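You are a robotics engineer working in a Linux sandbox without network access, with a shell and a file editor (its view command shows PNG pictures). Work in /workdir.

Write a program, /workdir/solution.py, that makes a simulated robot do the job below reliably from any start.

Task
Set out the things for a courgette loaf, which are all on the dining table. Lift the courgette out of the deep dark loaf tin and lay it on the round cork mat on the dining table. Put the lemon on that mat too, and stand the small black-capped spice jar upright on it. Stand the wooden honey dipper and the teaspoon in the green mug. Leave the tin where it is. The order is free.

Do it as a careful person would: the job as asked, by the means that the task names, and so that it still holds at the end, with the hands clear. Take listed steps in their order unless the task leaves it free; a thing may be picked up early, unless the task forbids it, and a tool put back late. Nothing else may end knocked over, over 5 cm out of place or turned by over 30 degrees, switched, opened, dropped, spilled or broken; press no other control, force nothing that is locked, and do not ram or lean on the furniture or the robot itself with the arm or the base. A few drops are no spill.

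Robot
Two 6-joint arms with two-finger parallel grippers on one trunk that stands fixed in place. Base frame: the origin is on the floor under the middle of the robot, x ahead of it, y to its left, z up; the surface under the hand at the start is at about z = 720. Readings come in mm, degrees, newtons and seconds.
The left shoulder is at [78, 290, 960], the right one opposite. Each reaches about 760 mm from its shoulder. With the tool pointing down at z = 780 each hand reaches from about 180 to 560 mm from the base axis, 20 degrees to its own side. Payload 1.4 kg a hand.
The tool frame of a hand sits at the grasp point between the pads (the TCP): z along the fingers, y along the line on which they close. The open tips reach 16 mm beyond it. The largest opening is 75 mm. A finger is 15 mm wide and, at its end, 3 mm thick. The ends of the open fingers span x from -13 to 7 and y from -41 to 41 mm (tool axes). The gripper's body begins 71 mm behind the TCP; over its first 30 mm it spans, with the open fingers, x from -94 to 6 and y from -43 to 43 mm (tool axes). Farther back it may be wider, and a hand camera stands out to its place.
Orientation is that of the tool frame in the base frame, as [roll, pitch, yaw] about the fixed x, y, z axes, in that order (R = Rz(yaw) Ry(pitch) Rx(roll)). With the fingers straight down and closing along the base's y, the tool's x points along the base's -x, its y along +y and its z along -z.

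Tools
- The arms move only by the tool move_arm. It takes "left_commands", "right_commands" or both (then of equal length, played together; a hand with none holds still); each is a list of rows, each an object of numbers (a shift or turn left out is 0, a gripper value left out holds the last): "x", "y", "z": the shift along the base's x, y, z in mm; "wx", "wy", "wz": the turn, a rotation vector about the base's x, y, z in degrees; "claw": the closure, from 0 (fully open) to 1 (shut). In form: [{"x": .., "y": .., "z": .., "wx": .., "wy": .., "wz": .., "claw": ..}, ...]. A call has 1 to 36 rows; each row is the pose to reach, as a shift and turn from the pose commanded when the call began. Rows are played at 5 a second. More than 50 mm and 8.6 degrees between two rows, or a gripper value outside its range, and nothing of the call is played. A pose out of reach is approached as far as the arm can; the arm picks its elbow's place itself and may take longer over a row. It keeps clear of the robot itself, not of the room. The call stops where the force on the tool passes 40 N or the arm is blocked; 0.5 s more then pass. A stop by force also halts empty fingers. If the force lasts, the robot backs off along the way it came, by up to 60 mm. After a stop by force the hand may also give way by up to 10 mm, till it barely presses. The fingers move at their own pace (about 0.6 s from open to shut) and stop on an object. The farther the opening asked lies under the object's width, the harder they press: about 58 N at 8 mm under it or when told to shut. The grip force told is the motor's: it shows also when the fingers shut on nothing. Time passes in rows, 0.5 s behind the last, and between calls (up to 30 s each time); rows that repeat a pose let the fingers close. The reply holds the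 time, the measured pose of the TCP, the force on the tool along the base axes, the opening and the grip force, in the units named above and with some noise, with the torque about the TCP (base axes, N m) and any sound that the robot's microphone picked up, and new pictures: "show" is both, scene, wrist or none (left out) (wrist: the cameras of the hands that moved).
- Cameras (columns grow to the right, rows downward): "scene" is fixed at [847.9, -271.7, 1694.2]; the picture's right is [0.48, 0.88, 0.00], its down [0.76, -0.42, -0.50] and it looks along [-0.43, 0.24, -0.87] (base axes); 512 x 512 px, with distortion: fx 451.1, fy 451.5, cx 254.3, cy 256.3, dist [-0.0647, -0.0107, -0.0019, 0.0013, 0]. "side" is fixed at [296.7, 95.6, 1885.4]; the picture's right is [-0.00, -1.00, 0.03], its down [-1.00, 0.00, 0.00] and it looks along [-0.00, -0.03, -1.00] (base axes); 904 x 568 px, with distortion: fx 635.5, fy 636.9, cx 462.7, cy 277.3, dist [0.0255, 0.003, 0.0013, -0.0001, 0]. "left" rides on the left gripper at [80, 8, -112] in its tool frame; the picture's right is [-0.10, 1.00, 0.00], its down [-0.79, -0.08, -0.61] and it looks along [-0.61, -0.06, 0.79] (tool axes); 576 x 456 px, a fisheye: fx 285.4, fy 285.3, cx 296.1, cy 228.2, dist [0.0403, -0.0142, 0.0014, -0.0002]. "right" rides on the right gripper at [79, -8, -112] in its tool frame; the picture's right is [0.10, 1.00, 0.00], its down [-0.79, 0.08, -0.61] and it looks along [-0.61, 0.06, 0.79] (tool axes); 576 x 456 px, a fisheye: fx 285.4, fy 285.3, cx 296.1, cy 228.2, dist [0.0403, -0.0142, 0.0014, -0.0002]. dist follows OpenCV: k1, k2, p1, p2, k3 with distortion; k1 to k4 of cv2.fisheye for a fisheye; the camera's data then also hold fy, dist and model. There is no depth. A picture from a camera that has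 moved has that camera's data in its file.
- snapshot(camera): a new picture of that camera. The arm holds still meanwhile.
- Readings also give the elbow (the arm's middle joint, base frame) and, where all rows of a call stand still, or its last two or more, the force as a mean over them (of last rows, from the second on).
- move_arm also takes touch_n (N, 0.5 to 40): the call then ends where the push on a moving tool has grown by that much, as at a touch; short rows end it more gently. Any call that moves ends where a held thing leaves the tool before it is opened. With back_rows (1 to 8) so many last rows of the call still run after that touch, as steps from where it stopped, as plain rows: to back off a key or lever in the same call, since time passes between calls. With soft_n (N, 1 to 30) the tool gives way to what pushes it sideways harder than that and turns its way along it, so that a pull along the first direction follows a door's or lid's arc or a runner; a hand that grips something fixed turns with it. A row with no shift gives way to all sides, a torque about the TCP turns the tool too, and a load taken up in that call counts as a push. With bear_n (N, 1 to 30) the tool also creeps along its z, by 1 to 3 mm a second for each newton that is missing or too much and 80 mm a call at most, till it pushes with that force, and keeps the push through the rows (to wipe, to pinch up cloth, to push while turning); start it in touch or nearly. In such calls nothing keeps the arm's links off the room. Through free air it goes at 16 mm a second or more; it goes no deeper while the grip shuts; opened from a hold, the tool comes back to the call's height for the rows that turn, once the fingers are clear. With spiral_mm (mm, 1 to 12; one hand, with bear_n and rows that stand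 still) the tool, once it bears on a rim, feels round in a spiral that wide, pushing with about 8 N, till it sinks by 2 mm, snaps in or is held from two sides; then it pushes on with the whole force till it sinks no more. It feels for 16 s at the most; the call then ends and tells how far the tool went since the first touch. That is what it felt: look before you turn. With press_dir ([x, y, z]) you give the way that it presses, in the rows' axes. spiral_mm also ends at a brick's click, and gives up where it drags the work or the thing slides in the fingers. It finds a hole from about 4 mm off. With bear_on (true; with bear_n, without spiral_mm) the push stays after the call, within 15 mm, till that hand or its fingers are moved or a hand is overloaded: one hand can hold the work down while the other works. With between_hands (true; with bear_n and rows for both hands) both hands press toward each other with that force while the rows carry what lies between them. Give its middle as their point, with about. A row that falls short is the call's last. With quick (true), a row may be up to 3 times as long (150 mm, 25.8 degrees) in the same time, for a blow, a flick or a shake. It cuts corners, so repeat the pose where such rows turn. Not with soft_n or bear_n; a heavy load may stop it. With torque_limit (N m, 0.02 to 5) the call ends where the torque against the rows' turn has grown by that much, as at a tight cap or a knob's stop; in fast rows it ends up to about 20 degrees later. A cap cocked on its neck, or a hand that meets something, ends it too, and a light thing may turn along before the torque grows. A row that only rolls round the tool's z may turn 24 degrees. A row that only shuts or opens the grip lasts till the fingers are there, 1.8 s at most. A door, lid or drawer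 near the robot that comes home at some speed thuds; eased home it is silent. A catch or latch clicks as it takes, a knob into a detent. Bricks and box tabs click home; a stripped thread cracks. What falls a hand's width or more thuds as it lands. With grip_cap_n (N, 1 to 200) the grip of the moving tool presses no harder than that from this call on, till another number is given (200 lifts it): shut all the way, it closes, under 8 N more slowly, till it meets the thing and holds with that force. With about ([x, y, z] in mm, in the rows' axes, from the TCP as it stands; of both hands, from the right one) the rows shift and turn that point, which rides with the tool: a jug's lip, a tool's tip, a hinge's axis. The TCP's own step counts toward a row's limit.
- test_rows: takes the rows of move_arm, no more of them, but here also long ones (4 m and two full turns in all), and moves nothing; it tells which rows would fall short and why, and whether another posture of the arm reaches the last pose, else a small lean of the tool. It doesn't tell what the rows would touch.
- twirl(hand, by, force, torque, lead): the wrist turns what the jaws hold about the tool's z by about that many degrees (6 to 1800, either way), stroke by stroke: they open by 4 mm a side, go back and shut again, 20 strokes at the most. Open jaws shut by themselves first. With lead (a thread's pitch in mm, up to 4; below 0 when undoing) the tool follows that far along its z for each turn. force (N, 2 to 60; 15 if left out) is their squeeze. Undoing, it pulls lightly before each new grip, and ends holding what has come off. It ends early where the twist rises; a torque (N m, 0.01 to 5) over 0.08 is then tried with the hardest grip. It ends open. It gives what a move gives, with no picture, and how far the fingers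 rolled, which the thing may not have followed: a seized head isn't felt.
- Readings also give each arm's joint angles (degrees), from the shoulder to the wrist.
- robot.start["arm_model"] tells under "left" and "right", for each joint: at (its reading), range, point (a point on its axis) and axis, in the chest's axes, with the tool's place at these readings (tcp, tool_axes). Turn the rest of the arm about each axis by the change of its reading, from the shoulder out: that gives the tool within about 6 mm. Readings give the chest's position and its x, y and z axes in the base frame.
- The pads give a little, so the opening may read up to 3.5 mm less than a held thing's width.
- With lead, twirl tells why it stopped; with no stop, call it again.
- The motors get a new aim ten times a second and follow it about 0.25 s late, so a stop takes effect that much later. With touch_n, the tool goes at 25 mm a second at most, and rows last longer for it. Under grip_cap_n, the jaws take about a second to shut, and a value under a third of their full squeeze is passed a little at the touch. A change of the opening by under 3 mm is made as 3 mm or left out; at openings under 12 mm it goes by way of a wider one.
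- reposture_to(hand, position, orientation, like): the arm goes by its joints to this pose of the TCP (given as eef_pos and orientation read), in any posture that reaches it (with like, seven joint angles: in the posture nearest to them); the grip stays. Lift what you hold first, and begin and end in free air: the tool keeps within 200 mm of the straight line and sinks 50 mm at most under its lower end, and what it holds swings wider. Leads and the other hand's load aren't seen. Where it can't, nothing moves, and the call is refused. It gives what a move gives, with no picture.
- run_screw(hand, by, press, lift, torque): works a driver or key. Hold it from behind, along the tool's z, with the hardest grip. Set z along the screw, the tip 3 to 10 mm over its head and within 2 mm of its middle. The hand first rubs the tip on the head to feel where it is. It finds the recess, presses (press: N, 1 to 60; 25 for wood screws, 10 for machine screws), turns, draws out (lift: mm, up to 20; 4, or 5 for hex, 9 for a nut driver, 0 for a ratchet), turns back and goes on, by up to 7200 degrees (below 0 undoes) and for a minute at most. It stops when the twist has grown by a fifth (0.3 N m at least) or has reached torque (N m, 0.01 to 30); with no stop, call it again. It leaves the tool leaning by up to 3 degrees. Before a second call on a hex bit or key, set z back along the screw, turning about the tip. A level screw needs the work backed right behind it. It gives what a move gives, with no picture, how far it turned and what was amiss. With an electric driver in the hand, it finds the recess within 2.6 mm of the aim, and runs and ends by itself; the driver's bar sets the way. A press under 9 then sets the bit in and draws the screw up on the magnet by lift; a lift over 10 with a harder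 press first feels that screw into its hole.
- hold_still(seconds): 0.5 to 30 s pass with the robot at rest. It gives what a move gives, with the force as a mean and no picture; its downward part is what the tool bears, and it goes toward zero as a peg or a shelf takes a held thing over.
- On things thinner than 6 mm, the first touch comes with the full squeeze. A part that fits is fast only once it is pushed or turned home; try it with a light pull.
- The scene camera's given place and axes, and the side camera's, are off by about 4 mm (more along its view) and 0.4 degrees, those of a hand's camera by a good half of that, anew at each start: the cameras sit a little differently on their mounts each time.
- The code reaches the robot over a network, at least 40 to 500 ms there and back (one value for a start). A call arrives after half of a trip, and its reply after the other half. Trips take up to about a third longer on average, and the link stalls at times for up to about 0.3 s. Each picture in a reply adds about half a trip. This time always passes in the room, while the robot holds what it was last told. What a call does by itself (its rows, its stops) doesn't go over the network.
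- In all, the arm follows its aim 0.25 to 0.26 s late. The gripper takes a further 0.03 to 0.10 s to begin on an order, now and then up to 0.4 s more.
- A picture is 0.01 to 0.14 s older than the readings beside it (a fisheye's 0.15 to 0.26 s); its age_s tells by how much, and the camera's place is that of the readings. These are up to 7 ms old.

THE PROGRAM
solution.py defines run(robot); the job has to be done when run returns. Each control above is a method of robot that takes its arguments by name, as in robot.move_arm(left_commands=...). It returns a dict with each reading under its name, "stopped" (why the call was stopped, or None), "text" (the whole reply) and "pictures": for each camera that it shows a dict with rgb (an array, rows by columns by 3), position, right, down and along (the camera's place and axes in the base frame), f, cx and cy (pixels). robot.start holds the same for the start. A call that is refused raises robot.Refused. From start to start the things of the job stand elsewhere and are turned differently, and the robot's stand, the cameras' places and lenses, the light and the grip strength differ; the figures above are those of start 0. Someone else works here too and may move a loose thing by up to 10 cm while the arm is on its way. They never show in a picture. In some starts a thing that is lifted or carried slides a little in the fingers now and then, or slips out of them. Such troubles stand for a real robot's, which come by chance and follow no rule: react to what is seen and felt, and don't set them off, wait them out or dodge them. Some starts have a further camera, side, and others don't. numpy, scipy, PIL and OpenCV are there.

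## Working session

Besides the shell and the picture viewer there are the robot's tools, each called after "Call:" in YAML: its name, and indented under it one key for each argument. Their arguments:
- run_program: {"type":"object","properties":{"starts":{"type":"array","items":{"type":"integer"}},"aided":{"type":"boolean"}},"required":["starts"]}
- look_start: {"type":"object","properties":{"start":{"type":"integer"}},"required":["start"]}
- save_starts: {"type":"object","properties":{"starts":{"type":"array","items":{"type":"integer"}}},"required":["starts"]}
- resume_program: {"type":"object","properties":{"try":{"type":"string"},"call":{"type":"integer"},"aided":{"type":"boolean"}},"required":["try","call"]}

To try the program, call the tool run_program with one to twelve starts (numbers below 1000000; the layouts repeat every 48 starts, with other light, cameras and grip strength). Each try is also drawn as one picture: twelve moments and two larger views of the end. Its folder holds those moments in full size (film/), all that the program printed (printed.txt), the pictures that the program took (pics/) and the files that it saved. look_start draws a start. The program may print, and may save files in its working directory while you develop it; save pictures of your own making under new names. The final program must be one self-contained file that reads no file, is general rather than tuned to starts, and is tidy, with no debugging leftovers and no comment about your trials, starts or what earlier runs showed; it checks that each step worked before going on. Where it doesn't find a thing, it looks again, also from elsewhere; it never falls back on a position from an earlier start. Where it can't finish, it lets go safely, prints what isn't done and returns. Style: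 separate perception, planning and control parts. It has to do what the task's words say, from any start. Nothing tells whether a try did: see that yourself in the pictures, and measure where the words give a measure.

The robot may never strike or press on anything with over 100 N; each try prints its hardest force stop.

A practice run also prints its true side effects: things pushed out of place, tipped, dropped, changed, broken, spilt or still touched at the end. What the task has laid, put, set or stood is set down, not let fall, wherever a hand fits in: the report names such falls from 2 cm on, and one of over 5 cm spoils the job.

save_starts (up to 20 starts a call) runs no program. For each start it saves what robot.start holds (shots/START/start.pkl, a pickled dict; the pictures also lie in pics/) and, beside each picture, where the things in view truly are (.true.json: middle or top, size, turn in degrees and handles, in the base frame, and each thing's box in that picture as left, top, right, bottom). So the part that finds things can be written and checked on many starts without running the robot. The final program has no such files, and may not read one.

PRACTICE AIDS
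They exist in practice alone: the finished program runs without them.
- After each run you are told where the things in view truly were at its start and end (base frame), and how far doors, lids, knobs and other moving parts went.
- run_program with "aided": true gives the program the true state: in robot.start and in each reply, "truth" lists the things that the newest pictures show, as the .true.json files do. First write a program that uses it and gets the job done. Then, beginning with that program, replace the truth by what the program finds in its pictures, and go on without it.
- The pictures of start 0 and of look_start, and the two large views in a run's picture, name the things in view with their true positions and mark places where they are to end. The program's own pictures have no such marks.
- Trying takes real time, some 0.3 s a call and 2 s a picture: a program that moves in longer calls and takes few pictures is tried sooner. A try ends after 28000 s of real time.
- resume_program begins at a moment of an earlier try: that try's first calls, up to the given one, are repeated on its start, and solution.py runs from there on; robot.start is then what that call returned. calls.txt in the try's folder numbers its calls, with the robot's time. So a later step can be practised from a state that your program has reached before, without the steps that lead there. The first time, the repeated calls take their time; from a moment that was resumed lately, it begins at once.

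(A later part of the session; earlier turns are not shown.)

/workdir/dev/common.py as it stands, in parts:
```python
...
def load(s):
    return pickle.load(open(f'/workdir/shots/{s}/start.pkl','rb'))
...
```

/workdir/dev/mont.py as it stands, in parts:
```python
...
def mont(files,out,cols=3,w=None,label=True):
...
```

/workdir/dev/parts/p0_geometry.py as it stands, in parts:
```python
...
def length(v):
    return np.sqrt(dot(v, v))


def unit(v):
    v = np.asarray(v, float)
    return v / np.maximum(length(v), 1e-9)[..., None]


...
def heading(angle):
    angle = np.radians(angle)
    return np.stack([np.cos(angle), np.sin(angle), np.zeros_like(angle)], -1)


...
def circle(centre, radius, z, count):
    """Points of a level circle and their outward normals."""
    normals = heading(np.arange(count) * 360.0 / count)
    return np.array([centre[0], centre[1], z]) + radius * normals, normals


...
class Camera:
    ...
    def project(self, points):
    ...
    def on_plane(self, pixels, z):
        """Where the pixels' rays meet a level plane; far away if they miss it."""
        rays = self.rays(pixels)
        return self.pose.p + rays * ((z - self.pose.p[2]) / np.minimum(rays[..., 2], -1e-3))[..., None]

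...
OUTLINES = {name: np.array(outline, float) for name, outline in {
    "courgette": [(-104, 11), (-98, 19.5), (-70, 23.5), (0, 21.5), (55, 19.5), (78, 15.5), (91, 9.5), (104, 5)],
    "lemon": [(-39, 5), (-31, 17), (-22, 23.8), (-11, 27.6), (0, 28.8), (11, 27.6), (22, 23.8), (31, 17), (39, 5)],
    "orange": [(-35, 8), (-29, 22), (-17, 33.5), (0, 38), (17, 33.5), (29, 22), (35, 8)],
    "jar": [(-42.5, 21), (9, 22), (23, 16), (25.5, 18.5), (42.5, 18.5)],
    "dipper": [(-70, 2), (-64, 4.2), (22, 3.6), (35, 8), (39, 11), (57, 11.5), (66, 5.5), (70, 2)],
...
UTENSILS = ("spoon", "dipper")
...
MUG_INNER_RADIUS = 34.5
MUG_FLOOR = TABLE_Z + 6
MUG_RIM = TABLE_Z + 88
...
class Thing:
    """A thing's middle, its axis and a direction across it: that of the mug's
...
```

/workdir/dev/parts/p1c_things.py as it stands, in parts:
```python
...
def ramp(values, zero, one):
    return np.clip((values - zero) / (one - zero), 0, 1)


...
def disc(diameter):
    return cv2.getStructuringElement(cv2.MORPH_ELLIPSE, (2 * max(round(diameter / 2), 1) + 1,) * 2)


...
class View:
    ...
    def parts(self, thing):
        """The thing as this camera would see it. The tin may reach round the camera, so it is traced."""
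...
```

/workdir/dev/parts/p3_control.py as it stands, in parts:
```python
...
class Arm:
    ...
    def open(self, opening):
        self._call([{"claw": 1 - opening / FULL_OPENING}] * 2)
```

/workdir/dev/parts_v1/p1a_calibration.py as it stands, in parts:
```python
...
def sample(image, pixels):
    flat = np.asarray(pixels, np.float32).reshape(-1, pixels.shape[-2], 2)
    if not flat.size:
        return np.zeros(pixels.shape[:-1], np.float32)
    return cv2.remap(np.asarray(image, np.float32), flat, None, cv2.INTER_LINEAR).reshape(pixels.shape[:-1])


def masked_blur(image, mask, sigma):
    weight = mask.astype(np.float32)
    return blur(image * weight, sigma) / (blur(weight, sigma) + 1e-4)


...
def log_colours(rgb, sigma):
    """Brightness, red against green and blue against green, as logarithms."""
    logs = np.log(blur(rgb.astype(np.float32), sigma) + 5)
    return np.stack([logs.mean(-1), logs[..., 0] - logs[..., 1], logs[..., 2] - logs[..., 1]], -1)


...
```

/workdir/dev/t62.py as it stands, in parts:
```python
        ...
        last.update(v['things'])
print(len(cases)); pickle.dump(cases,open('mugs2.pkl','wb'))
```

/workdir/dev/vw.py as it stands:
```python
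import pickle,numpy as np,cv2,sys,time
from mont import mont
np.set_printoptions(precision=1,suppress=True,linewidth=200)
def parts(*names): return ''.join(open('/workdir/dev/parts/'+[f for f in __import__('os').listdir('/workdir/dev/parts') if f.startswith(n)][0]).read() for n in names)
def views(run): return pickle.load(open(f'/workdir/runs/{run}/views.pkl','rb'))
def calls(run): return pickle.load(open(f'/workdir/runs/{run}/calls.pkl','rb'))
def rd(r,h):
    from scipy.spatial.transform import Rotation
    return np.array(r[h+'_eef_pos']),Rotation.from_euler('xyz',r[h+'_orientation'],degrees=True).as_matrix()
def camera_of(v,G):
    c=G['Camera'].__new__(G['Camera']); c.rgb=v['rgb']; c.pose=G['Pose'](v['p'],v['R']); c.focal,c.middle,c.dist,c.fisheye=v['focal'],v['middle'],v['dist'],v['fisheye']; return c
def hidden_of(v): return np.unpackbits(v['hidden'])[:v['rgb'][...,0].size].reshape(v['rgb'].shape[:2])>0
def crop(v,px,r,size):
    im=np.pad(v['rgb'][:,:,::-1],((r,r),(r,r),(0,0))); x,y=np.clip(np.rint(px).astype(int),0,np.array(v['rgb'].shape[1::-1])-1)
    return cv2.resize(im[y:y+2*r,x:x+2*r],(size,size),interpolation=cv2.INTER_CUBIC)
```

View /workdir/dev/a.png

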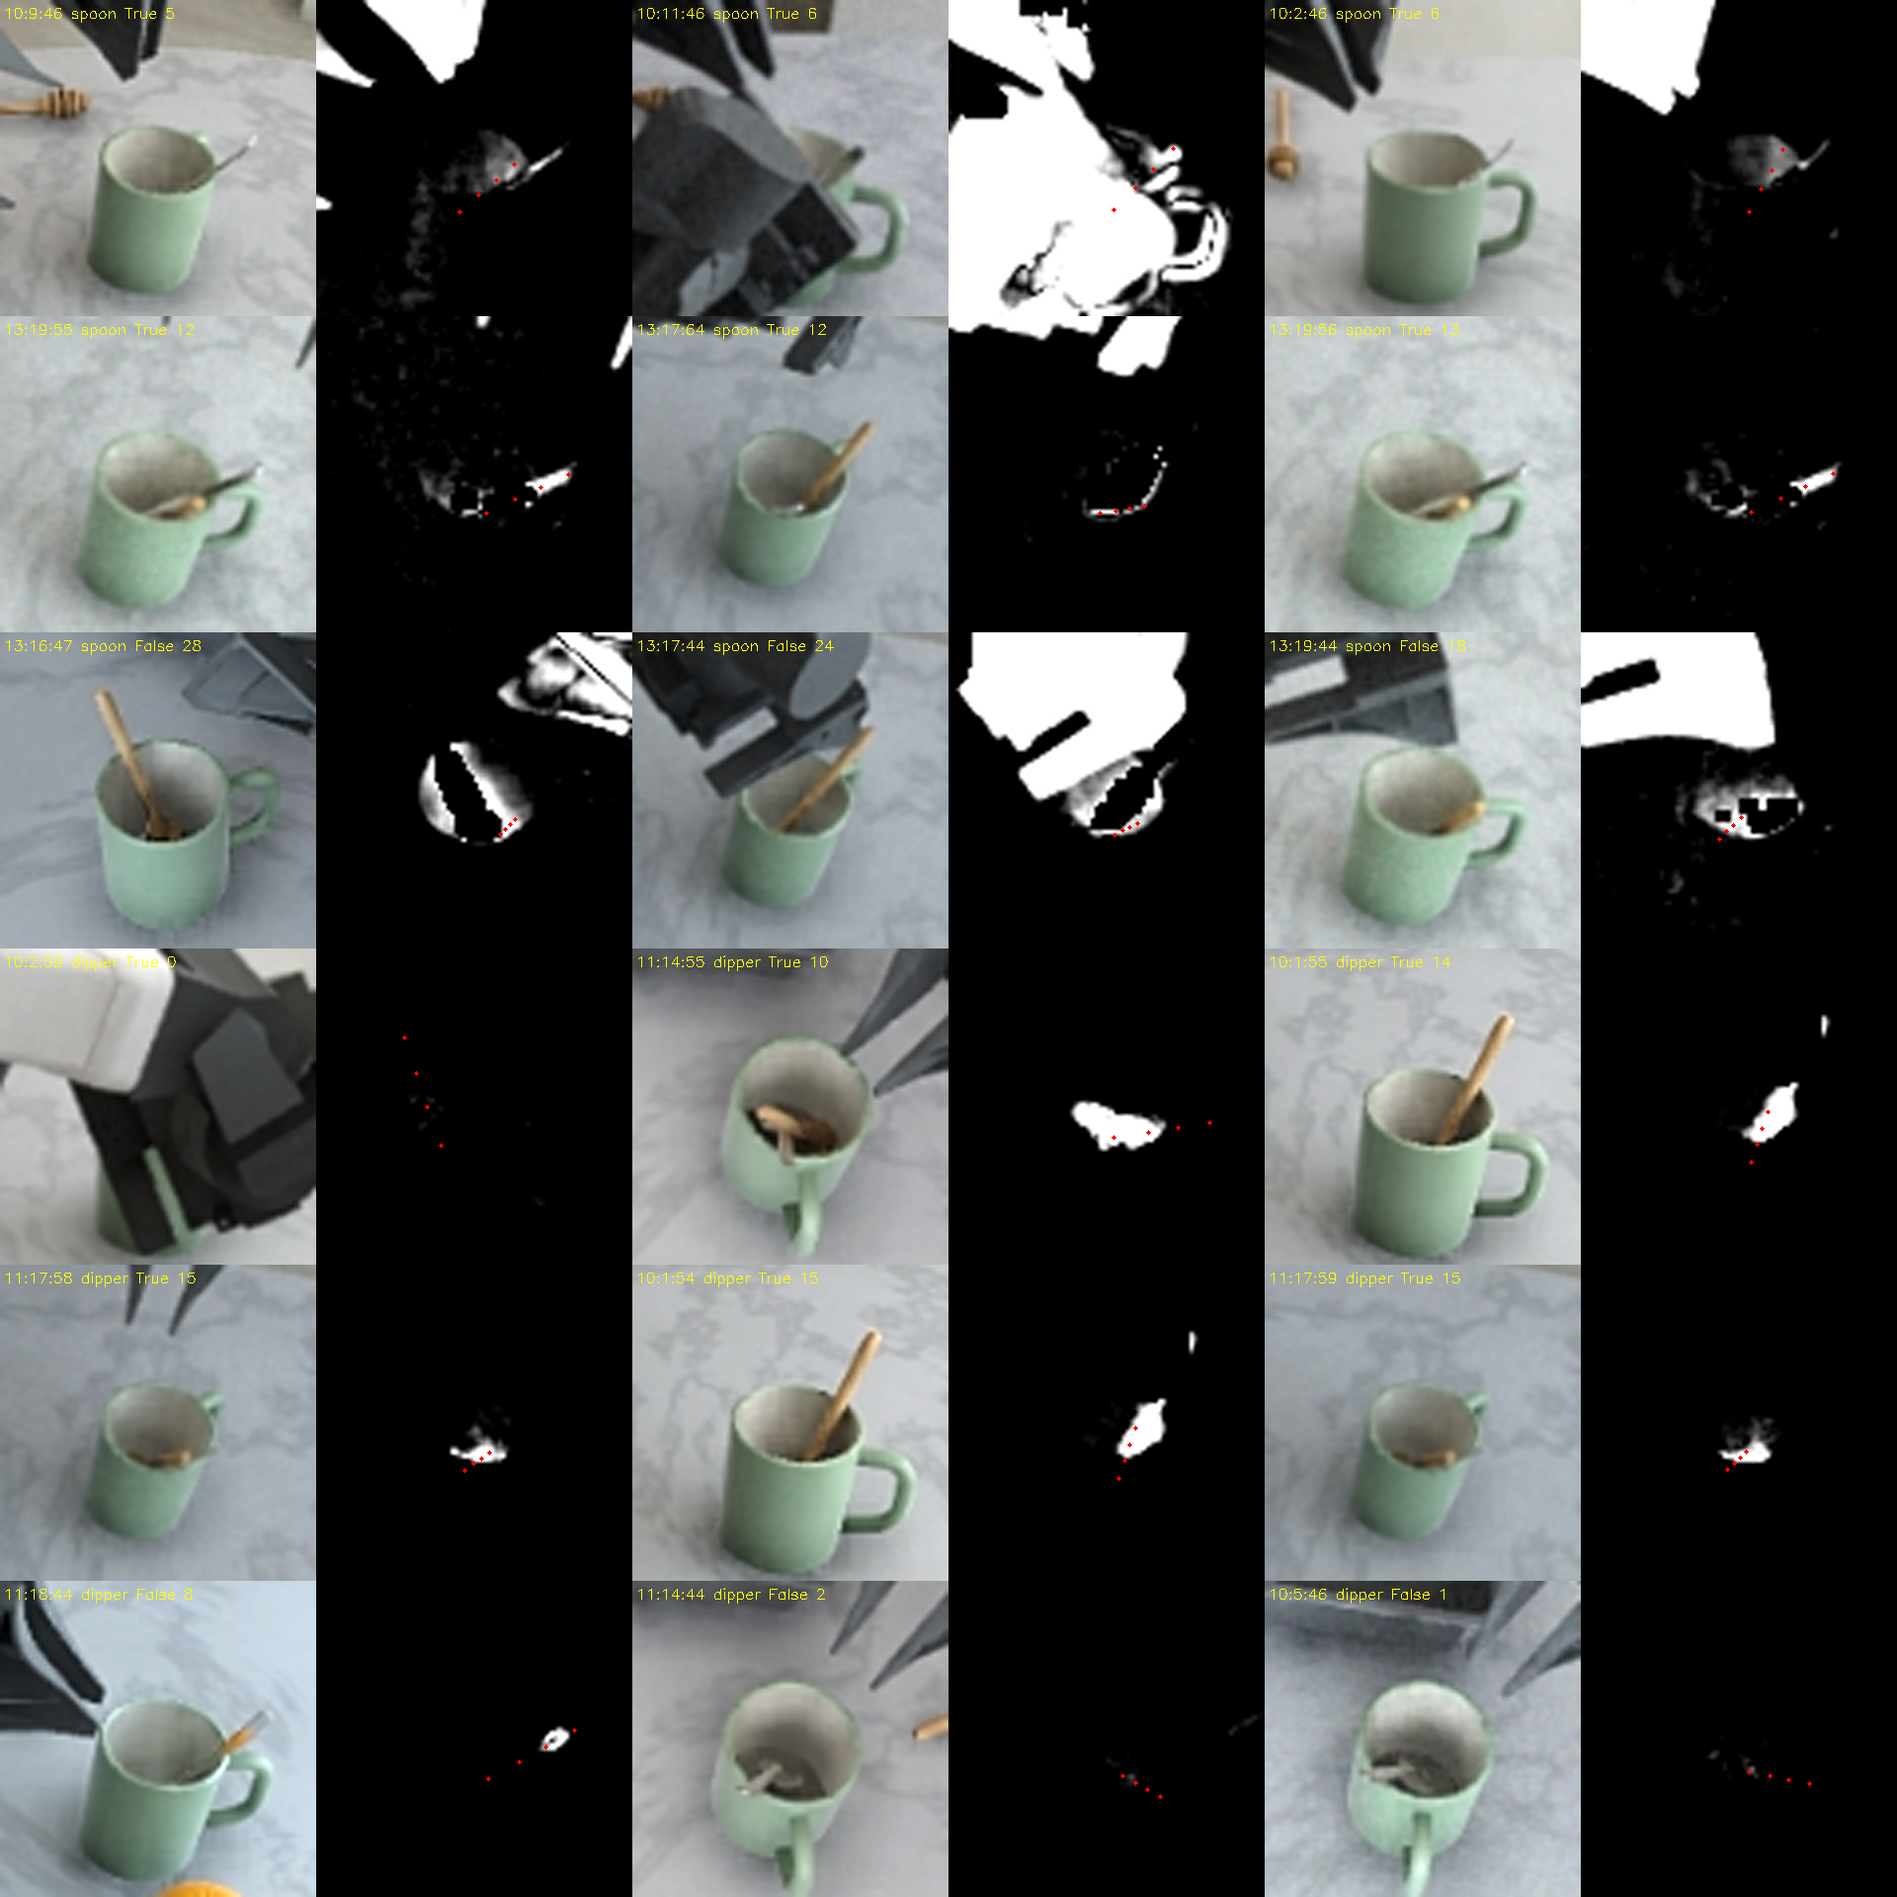

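```bash
cd /workdir/dev; cat > t63.py <<'EOF'
from data import *
exec(parts('p0','p1a','p1b','p1c_th'))
cv2.setNumThreads(1)
K=eval(sys.argv[1])
LEANINGS = np.array([(*foot * heading(towards + aside)[:2], towards) for towards in np.arange(-180.0, 180, 6)
                     for foot, aside in ((-8, 0), (-25, -50), (-25, -25), (-25, 0), (-25, 25), (-25, 50))])
def leaning(name, mug, foot, towards):
    foot = np.append(foot * min(1, 25 / (length(foot) + 1e-9)), MUG_FLOOR + 2)
    axis = unit(foot - K[0] * heading(towards) - MUG_RIM * Z)
    centre = mug.centre * [1, 1, 0] + foot - OUTLINES[name][-1, 0] * axis
    return Thing(name, centre, axis, unit(np.cross(Z, axis)))
def stands_out(cam,image,known,points,radius):
    sigma=radius*cam.focal[0]/length(points.reshape(-1,3)[0]-cam.pose.p)
    r=(masked_blur(image,known,sigma)-masked_blur(image,known,K[2]*sigma))*known
    if K[1]: r=cv2.dilate(r.astype(np.float32),disc(2))
    return sample(r,cam.project(points))
def check(name,mug,cam,hidden,back):
    now=log_colours(cam.rgb,0.6)
    change=np.abs(now-back).sum(-1); known=~hidden&np.isfinite(change)
    change=ramp(np.nan_to_num(change),0.08,0.35).astype(np.float32)
    things=[leaning(name,mug,p[:2],p[2]) for p in LEANINGS]
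    along=np.arange(-68,20,4)
    points=np.array([t.centre+np.outer(along,t.axis) for t in things])
    at_rim=cam.on_plane(cam.project(points),MUG_RIM)
    visible=(points[...,2]>MUG_RIM)|(length((at_rim-mug.centre)[...,:2])<MUG_INNER_RADIUS-2)
    s=(stands_out(cam,change.astype(np.float32),known,points,2)*visible)*np.where(points[...,2]>MUG_RIM,1,K[3])
    score=4*s.sum(-1); b=score.argmax()
    return score[b],things[b],change,sample(known,cam.project(points))[visible].mean()
cases=pickle.load(open('mugs2.pkl','rb')); R=[]
for c in cases:
    v=c['v']; cam=camera_of(v,globals()); hid=hidden_of(v); back=np.full(v['rgb'].shape,np.nan,np.float32); back[c['sl']]=c['back']; mug=Thing(**c['mug'])
    name=c['fresh'][0] if c['fresh'] else 'spoon'
    s,th,ch,k=check(name,mug,cam,hid,back)
    e=-1
    if name in c['inside']:
        t=c['inside'][name]; e=length(th.centre-t[0])
    R.append((name,name in c['inside'],s,c['tag'],k,e,th,c,ch))
ims=[]
for name in UTENSILS:
    for inside in (True,False):
        S=sorted([r for r in R if r[0]==name and r[1]==inside and r[4]>.6],key=lambda r:r[2]*(1 if inside else -1))
        if not S: continue
        print(name,inside,len(S),'pct',np.percentile([r[2] for r in S],[0,10,25,50,75,90,100]),'err',np.percentile([r[5] for r in S],[25,50,75,90,100]))
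        print('   ',*['%s %.1f(k%.1f e%.0f)'%(r[3],r[2],r[4],r[5]) for r in S[:6]])
        for r in S[:3]+(sorted(S,key=lambda r:-r[5])[:3] if inside else []):
            v=r[7]['v']; cam=camera_of(v,globals()); mug=Thing(**r[7]['mug']); px=cam.project(mug.centre+44*Z); rad=40
            im=np.clip(crop(v,px,rad,320)*1.2,0,255).astype(np.uint8); ch=crop(dict(rgb=np.repeat((r[8]*255).astype(np.uint8)[...,None],3,2)),px,rad,320)
            for s_ in (-66,-40,-15,15):
                q=(cam.project(r[6].centre+s_*r[6].axis)-np.rint(px)+rad+.5)*160/rad; cv2.circle(ch,(int(q[0]),int(q[1])),2,(0,0,255),-1)
            cv2.putText(im,'%s %s %s %.0f e%.0f'%(r[3],name,inside,r[2],r[5]),(3,18),0,.5,(0,255,255),1); ims+=[im,ch]
mont(ims,'a.png',6,320)
EOF
for k in "(30.5,0,3,1)" "(33,0,3,1)" "(33,1,3,1)" "(33,1,2,1)" "(33,1,2,.3)"; do echo $k; python3 t63.py "$k"; done
```

```text
(30.5,0,3,1)
spoon True 31 pct [ 5.6 15.3 21.4 27.6 32.7 34.9 40.7] err [ 6.6 10.  16.7 22.6 28.1]
    10:9:46 5.6(k1.0 e7) 10:2:46 6.4(k1.0 e2) 11:17:47 14.4(k1.0 e10) 11:21:44 15.3(k1.0 e7) 11:19:49 16.4(k1.0 e4) 10:4:46 17.2(k1.0 e5)
spoon False 53 pct [-0.   0.   0.   0.   0.3  1.1 13.8] err [-1. -1. -1. -1. -1.]
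    13:16:63 13.8(k1.0 e-1) 13:16:58 10.6(k1.0 e-1) 10:5:14 8.9(k1.0 e-1) 13:17:51 3.1(k0.7 e-1) 10:5:24 2.0(k1.0 e-1) 11:6:15 1.1(k1.0 e-1)
dipper True 40 pct [11.1 14.1 16.  20.4 26.8 32.3 35.3] err [ 8.5 14.  24.6 29.6 34.2]
    10:1:54 11.1(k0.7 e25) 10:1:55 11.1(k0.7 e25) 11:14:56 13.1(k1.0 e21) 11:14:55 13.5(k1.0 e28) 13:19:44 14.1(k0.8 e6) 11:19:60 14.7(k1.0 e13)
(33,0,3,1)
spoon True 31 pct [ 5.8 12.4 18.4 22.  25.2 26.1 30.6] err [ 7.4 10.7 13.6 25.5 33.4]
    10:2:46 5.8(k0.9 e4) 10:9:46 8.0(k1.0 e5) 11:16:44 12.0(k0.9 e18) 11:21:44 12.4(k1.0 e10) 11:17:47 12.9(k1.0 e12) 11:19:49 14.8(k1.0 e5)
spoon False 53 pct [-0.   0.   0.   0.   0.2  1.   8.2] err [-1. -1. -1. -1. -1.]
    13:16:63 8.2(k1.0 e-1) 13:16:58 5.8(k1.0 e-1) 10:5:14 3.2(k1.0 e-1) 13:17:51 1.7(k0.6 e-1) 10:5:24 1.1(k1.0 e-1) 11:21:15 1.0(k1.0 e-1)
dipper True 40 pct [10.1 12.2 14.9 17.9 22.4 24.4 26.9] err [ 9.9 12.9 23.3 29.7 36.3]
    13:17:44 10.1(k0.7 e36) 10:1:54 10.2(k0.7 e26) 10:1:55 10.3(k0.7 e26) 13:19:44 11.7(k0.8 e10) 11:21:55 12.2(k0.9 e8) 11:14:56 12.5(k1.0 e22)
(33,1,3,1)
spoon True 31 pct [ 7.3 17.2 23.1 27.8 30.9 34.5 36.4] err [ 7.  10.5 14.6 18.7 33.4]
    10:2:46 7.3(k0.9 e14) 10:9:46 11.9(k1.0 e8) 11:19:49 16.1(k1.0 e5) 11:21:44 17.2(k1.0 e9) 10:4:46 18.1(k1.0 e7) 11:16:44 19.2(k0.9 e7)
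spoon False 53 pct [ 0.   0.   0.   0.   0.5  2.  11.4] err [-1. -1. -1. -1. -1.]
    13:16:63 11.4(k1.0 e-1) 13:16:58 9.7(k1.0 e-1) 10:5:14 6.4(k1.0 e-1) 13:17:51 3.4(k0.6 e-1) 10:5:24 2.2(k1.0 e-1) 11:21:24 2.1(k1.0 e-1)
dipper True 40 pct [12.8 14.1 18.8 22.  27.8 30.  31.6] err [11.1 13.8 20.6 30.6 33.4]
    10:1:55 12.8(k0.7 e33) 10:1:54 12.8(k0.7 e33) 13:17:44 13.8(k0.7 e10) 11:21:55 14.0(k0.9 e13) 10:4:57 14.1(k0.9 e14) 13:19:44 14.6(k0.8 e17)
(33,1,2,1)
spoon True 31 pct [ 4.  11.5 14.  17.  19.3 21.4 23.6] err [ 7.  10.1 14.6 18.7 33.4]
    10:2:46 4.0(k0.9 e4) 10:9:46 8.6(k1.0 e6) 11:19:49 9.1(k1.0 e5) 11:21:44 11.5(k1.0 e9) 10:4:46 11.6(k1.0 e7) 11:16:44 12.9(k0.9 e7)
spoon False 53 pct [0.  0.  0.  0.  0.4 1.5 8.2] err [-1. -1. -1. -1. -1.]
    13:16:63 8.2(k1.0 e-1) 13:16:58 7.0(k1.0 e-1) 10:5:14 4.7(k1.0 e-1) 13:17:51 2.4(k0.6 e-1) 10:5:24 1.7(k1.0 e-1) 11:21:24 1.5(k1.0 e-1)
dipper True 40 pct [ 7.4  8.7 10.3 12.3 16.  17.7 18.7] err [12.3 17.9 25.8 29.3 38.3]
    10:1:55 7.4(k0.7 e24) 10:1:54 7.5(k0.7 e24) 13:17:44 8.0(k0.7 e10) 10:4:57 8.4(k0.9 e10) 13:19:44 8.7(k0.8 e16) 11:14:56 9.0(k1.0 e22)
(33,1,2,.3)
spoon True 31 pct [ 4.  10.1 11.1 12.8 14.9 15.6 17.3] err [ 7.5 10.5 13.8 15.5 26.8]
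    10:2:46 4.0(k0.9 e4) 10:9:46 8.2(k1.0 e6) 11:19:49 9.1(k1.0 e5) 11:16:44 10.1(k0.9 e9) 13:17:64 10.2(k1.0 e8) 11:18:44 10.4(k0.9 e14)
spoon False 53 pct [0.  0.  0.  0.  0.3 1.1 8.2] err [-1. -1. -1. -1. -1.]
    13:16:63 8.2(k1.0 e-1) 13:16:58 7.0(k1.0 e-1) 10:5:14 3.6(k1.0 e-1) 13:17:51 2.4(k0.6 e-1) 11:21:24 1.5(k1.0 e-1) 11:21:15 1.2(k1.0 e-1)
dipper True 40 pct [ 6.5  7.9  8.7 10.3 11.7 12.8 14.4] err [10.8 18.  25.9 31.3 39.9]
    11:14:56 6.5(k1.0 e13) 10:1:55 7.4(k0.7 e24) 10:1:54 7.5(k0.7 e24) 13:17:44 7.7(k0.7 e40) 13:19:44 7.9(k0.8 e9) 11:21:55 8.3(k0.9 e21)
```

View /workdir/dev/a.png

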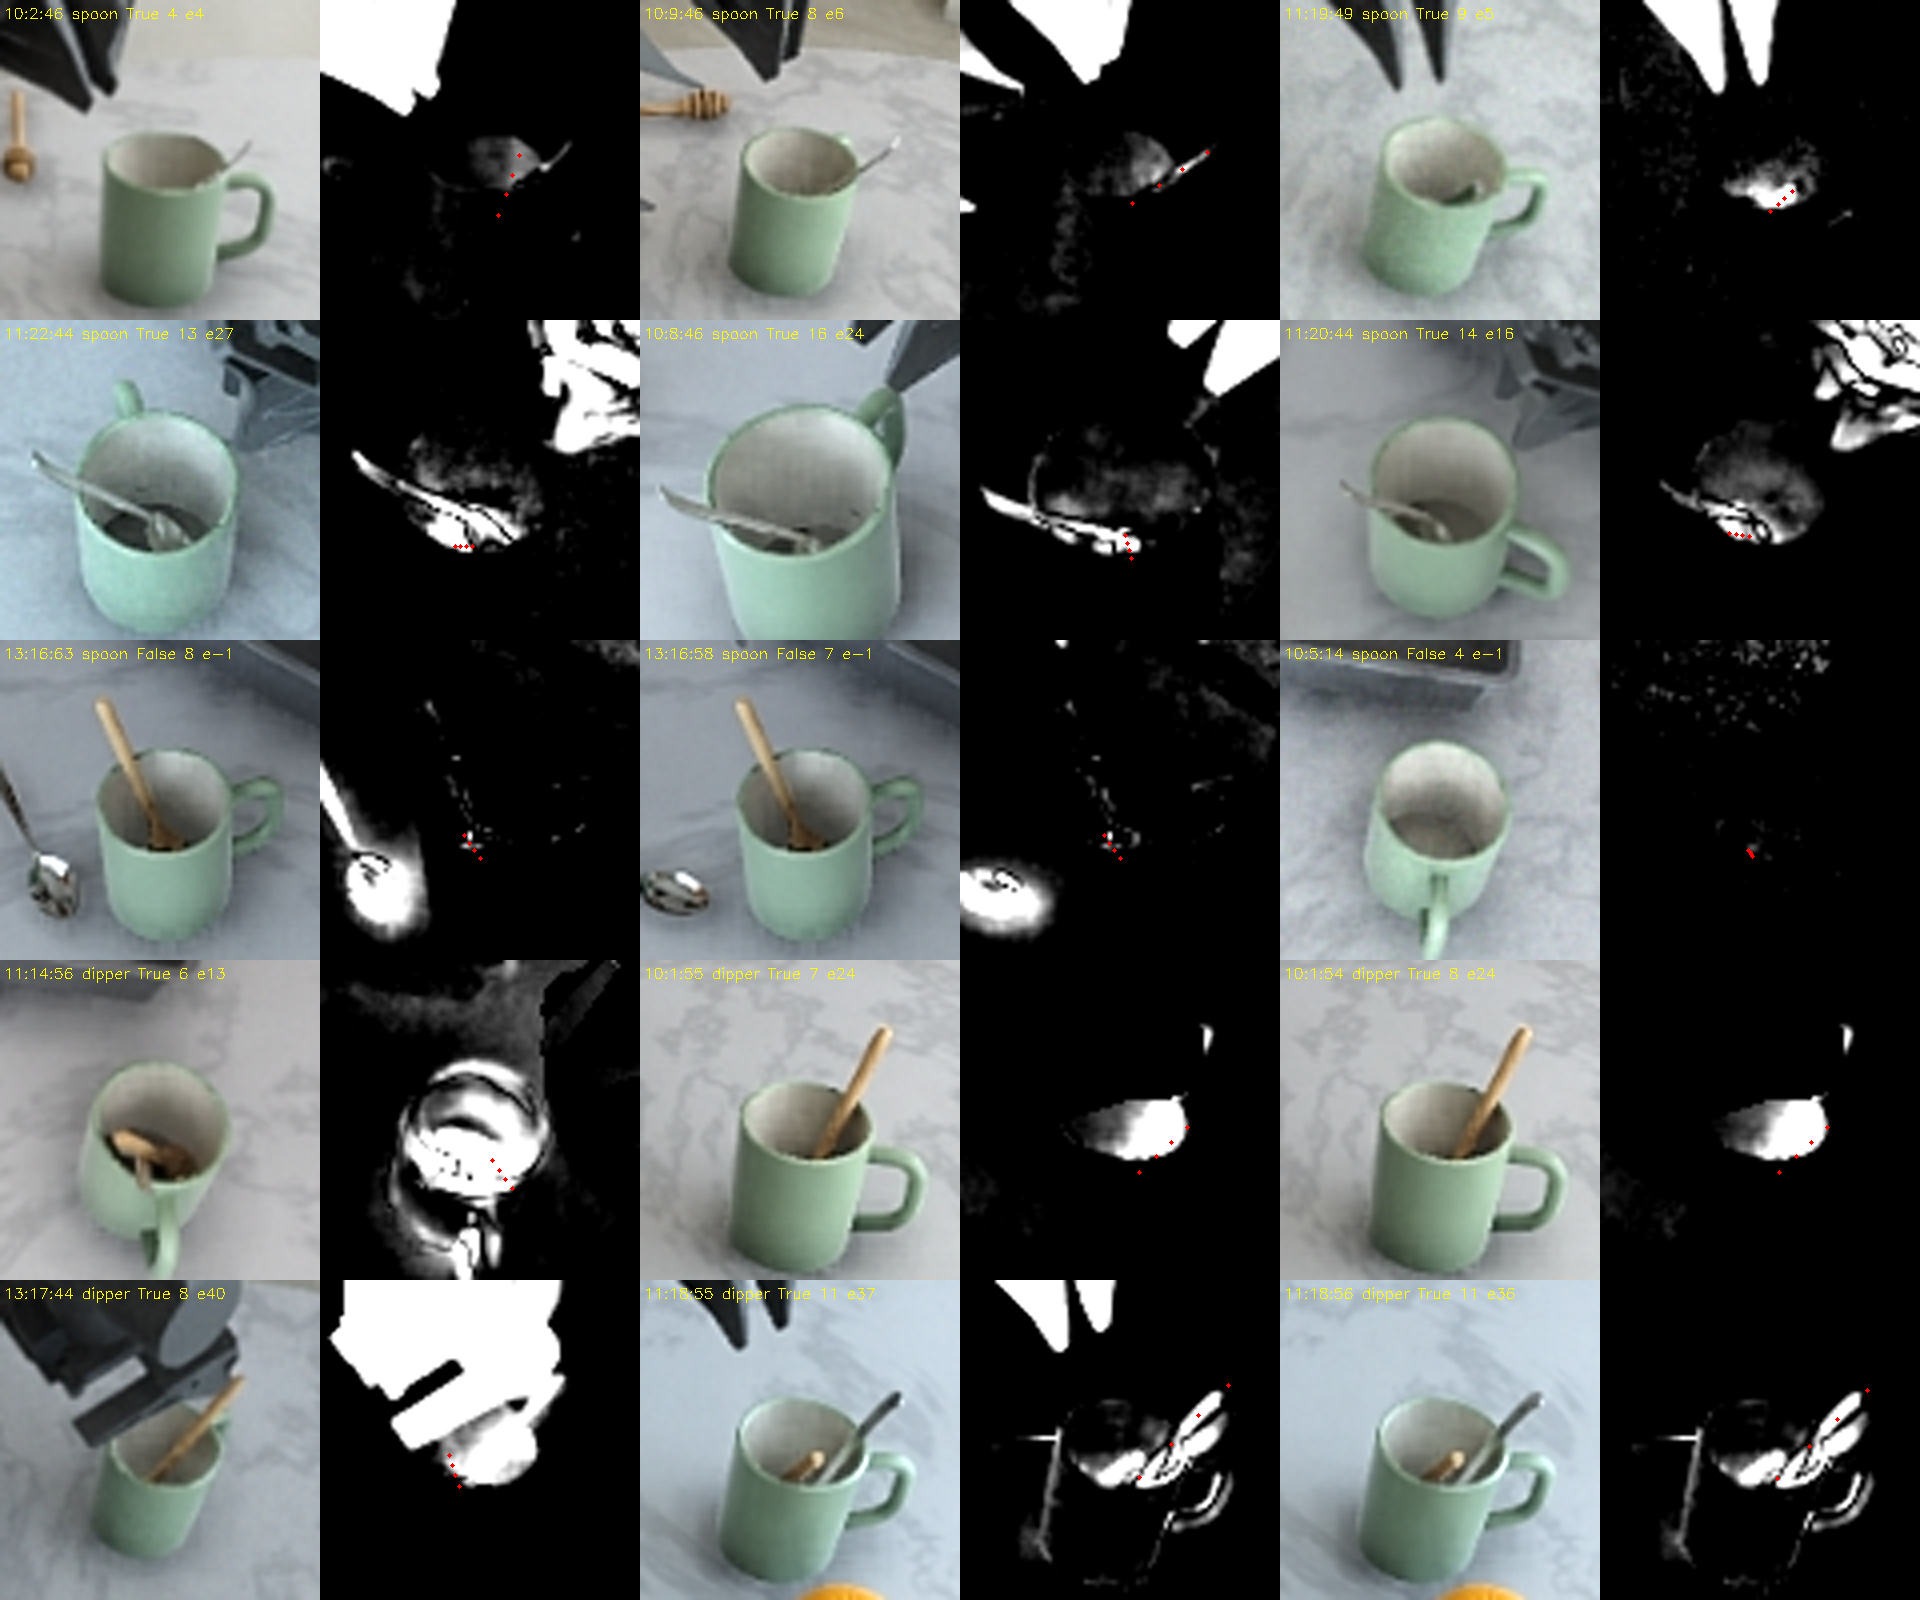

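```bash
cd /workdir/dev; python3 - <<'EOF'
s=open('t63.py').read()
s=s.replace("score=4*s.sum(-1); b=score.argmax()","""sight=unit(mug.centre-cam.pose.p); fs=length(np.cross([t.axis for t in things],sight))
    score=4*s.sum(-1)*fs**K[4]; b=score.argmax()
    mouth=cam.project(np.vstack([circle(mug.centre,r,MUG_RIM,12)[0] for r in (8,18,28)])); M.append(sample(change*known,mouth).mean())""")
s=s.replace("cases=pickle","M=[]; cases=pickle").replace("th,c,ch))","th,c,ch,M[-1]))")
s=s.replace("        for r in S[:3]+","        print('    mouth',np.round(100*np.percentile([r[9] for r in S],[0,3,10,25,50,75,90,97,100])))\n        for r in S[:3]+")
open('t63.py','w').write(s)
EOF
for k in "(33,0,3,1,1)" "(33,1,3,1,1)" "(33,1,3,.5,1)" "(33,1,2,.5,1)" "(33,1,3,.5,.7)"; do echo $k; python3 t63.py "$k" | grep -v '^    1'; done
```

```text
(33,0,3,1,1)
spoon True 31 pct [ 3.1  4.8  5.7 12.1 15.6 18.6 19.8] err [ 7.7  9.7 16.6 25.7 33.4]
    mouth [ 6.  9. 13. 16. 23. 35. 37. 39. 39.]
spoon False 53 pct [-0.   0.   0.   0.   0.1  0.5  2.6] err [-1. -1. -1. -1. -1.]
    mouth [0. 0. 0. 0. 0. 0. 0. 1. 2.]
dipper True 40 pct [ 3.3  5.2  6.8  8.9 15.1 16.  17.4] err [ 7.4  9.1 13.8 23.5 32.5]
    mouth [15. 16. 23. 31. 50. 61. 73. 84. 92.]
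(33,1,3,1,1)
spoon True 31 pct [ 4.5  7.6  8.6 15.7 19.6 23.  23.7] err [ 7.2 10.6 18.  22.2 33.4]
    mouth [ 6.  9. 13. 16. 23. 35. 37. 39. 39.]
spoon False 53 pct [0.  0.  0.  0.  0.1 1.1 4.7] err [-1. -1. -1. -1. -1.]
    mouth [0. 0. 0. 0. 0. 0. 0. 1. 2.]
dipper True 40 pct [ 6.9  7.1  9.5 11.8 18.4 19.5 21.7] err [ 7.5  9.8 18.8 25.3 32.5]
    mouth [15. 16. 23. 31. 50. 61. 73. 84. 92.]
(33,1,3,.5,1)
spoon True 31 pct [ 4.3  5.3  6.3 11.4 15.3 17.4 19.6] err [ 5.9  9.7 11.2 25.7 33.4]
    mouth [ 6.  9. 13. 16. 23. 35. 37. 39. 39.]
spoon False 53 pct [0.  0.  0.  0.  0.1 0.7 3.3] err [-1. -1. -1. -1. -1.]
    mouth [0. 0. 0. 0. 0. 0. 0. 1. 2.]
dipper True 40 pct [ 4.9  5.3  6.3  9.5 15.5 16.6 18. ] err [ 6.9 10.4 13.5 22.2 32.5]
    mouth [15. 16. 23. 31. 50. 61. 73. 84. 92.]
(33,1,2,.5,1)
spoon True 31 pct [ 3.   3.3  4.   7.1  9.5 10.2 10.5] err [ 5.9  9.7 11.1 25.5 33.4]
    mouth [ 6.  9. 13. 16. 23. 35. 37. 39. 39.]
spoon False 53 pct [0.  0.  0.  0.  0.1 0.6 2.4] err [-1. -1. -1. -1. -1.]
    mouth [0. 0. 0. 0. 0. 0. 0. 1. 2.]
dipper True 40 pct [ 2.9  3.2  3.7  5.9  8.3  8.9 11.3] err [ 8.2 11.1 18.8 23.6 32.5]
    mouth [15. 16. 23. 31. 50. 61. 73. 84. 92.]
(33,1,3,.5,.7)
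spoon True 31 pct [ 5.   7.7  8.4 13.8 16.9 18.8 20.5] err [ 7.2  9.7 11.3 25.7 33.4]
    mouth [ 6.  9. 13. 16. 23. 35. 37. 39. 39.]
spoon False 53 pct [0.  0.  0.  0.  0.2 1.  3.5] err [-1. -1. -1. -1. -1.]
    mouth [0. 0. 0. 0. 0. 0. 0. 1. 2.]
dipper True 40 pct [ 5.7  7.   8.  10.5 16.1 16.9 18.1] err [ 7.9 10.4 13.4 22.3 32.5]
    mouth [15. 16. 23. 31. 50. 61. 73. 84. 92.]
```

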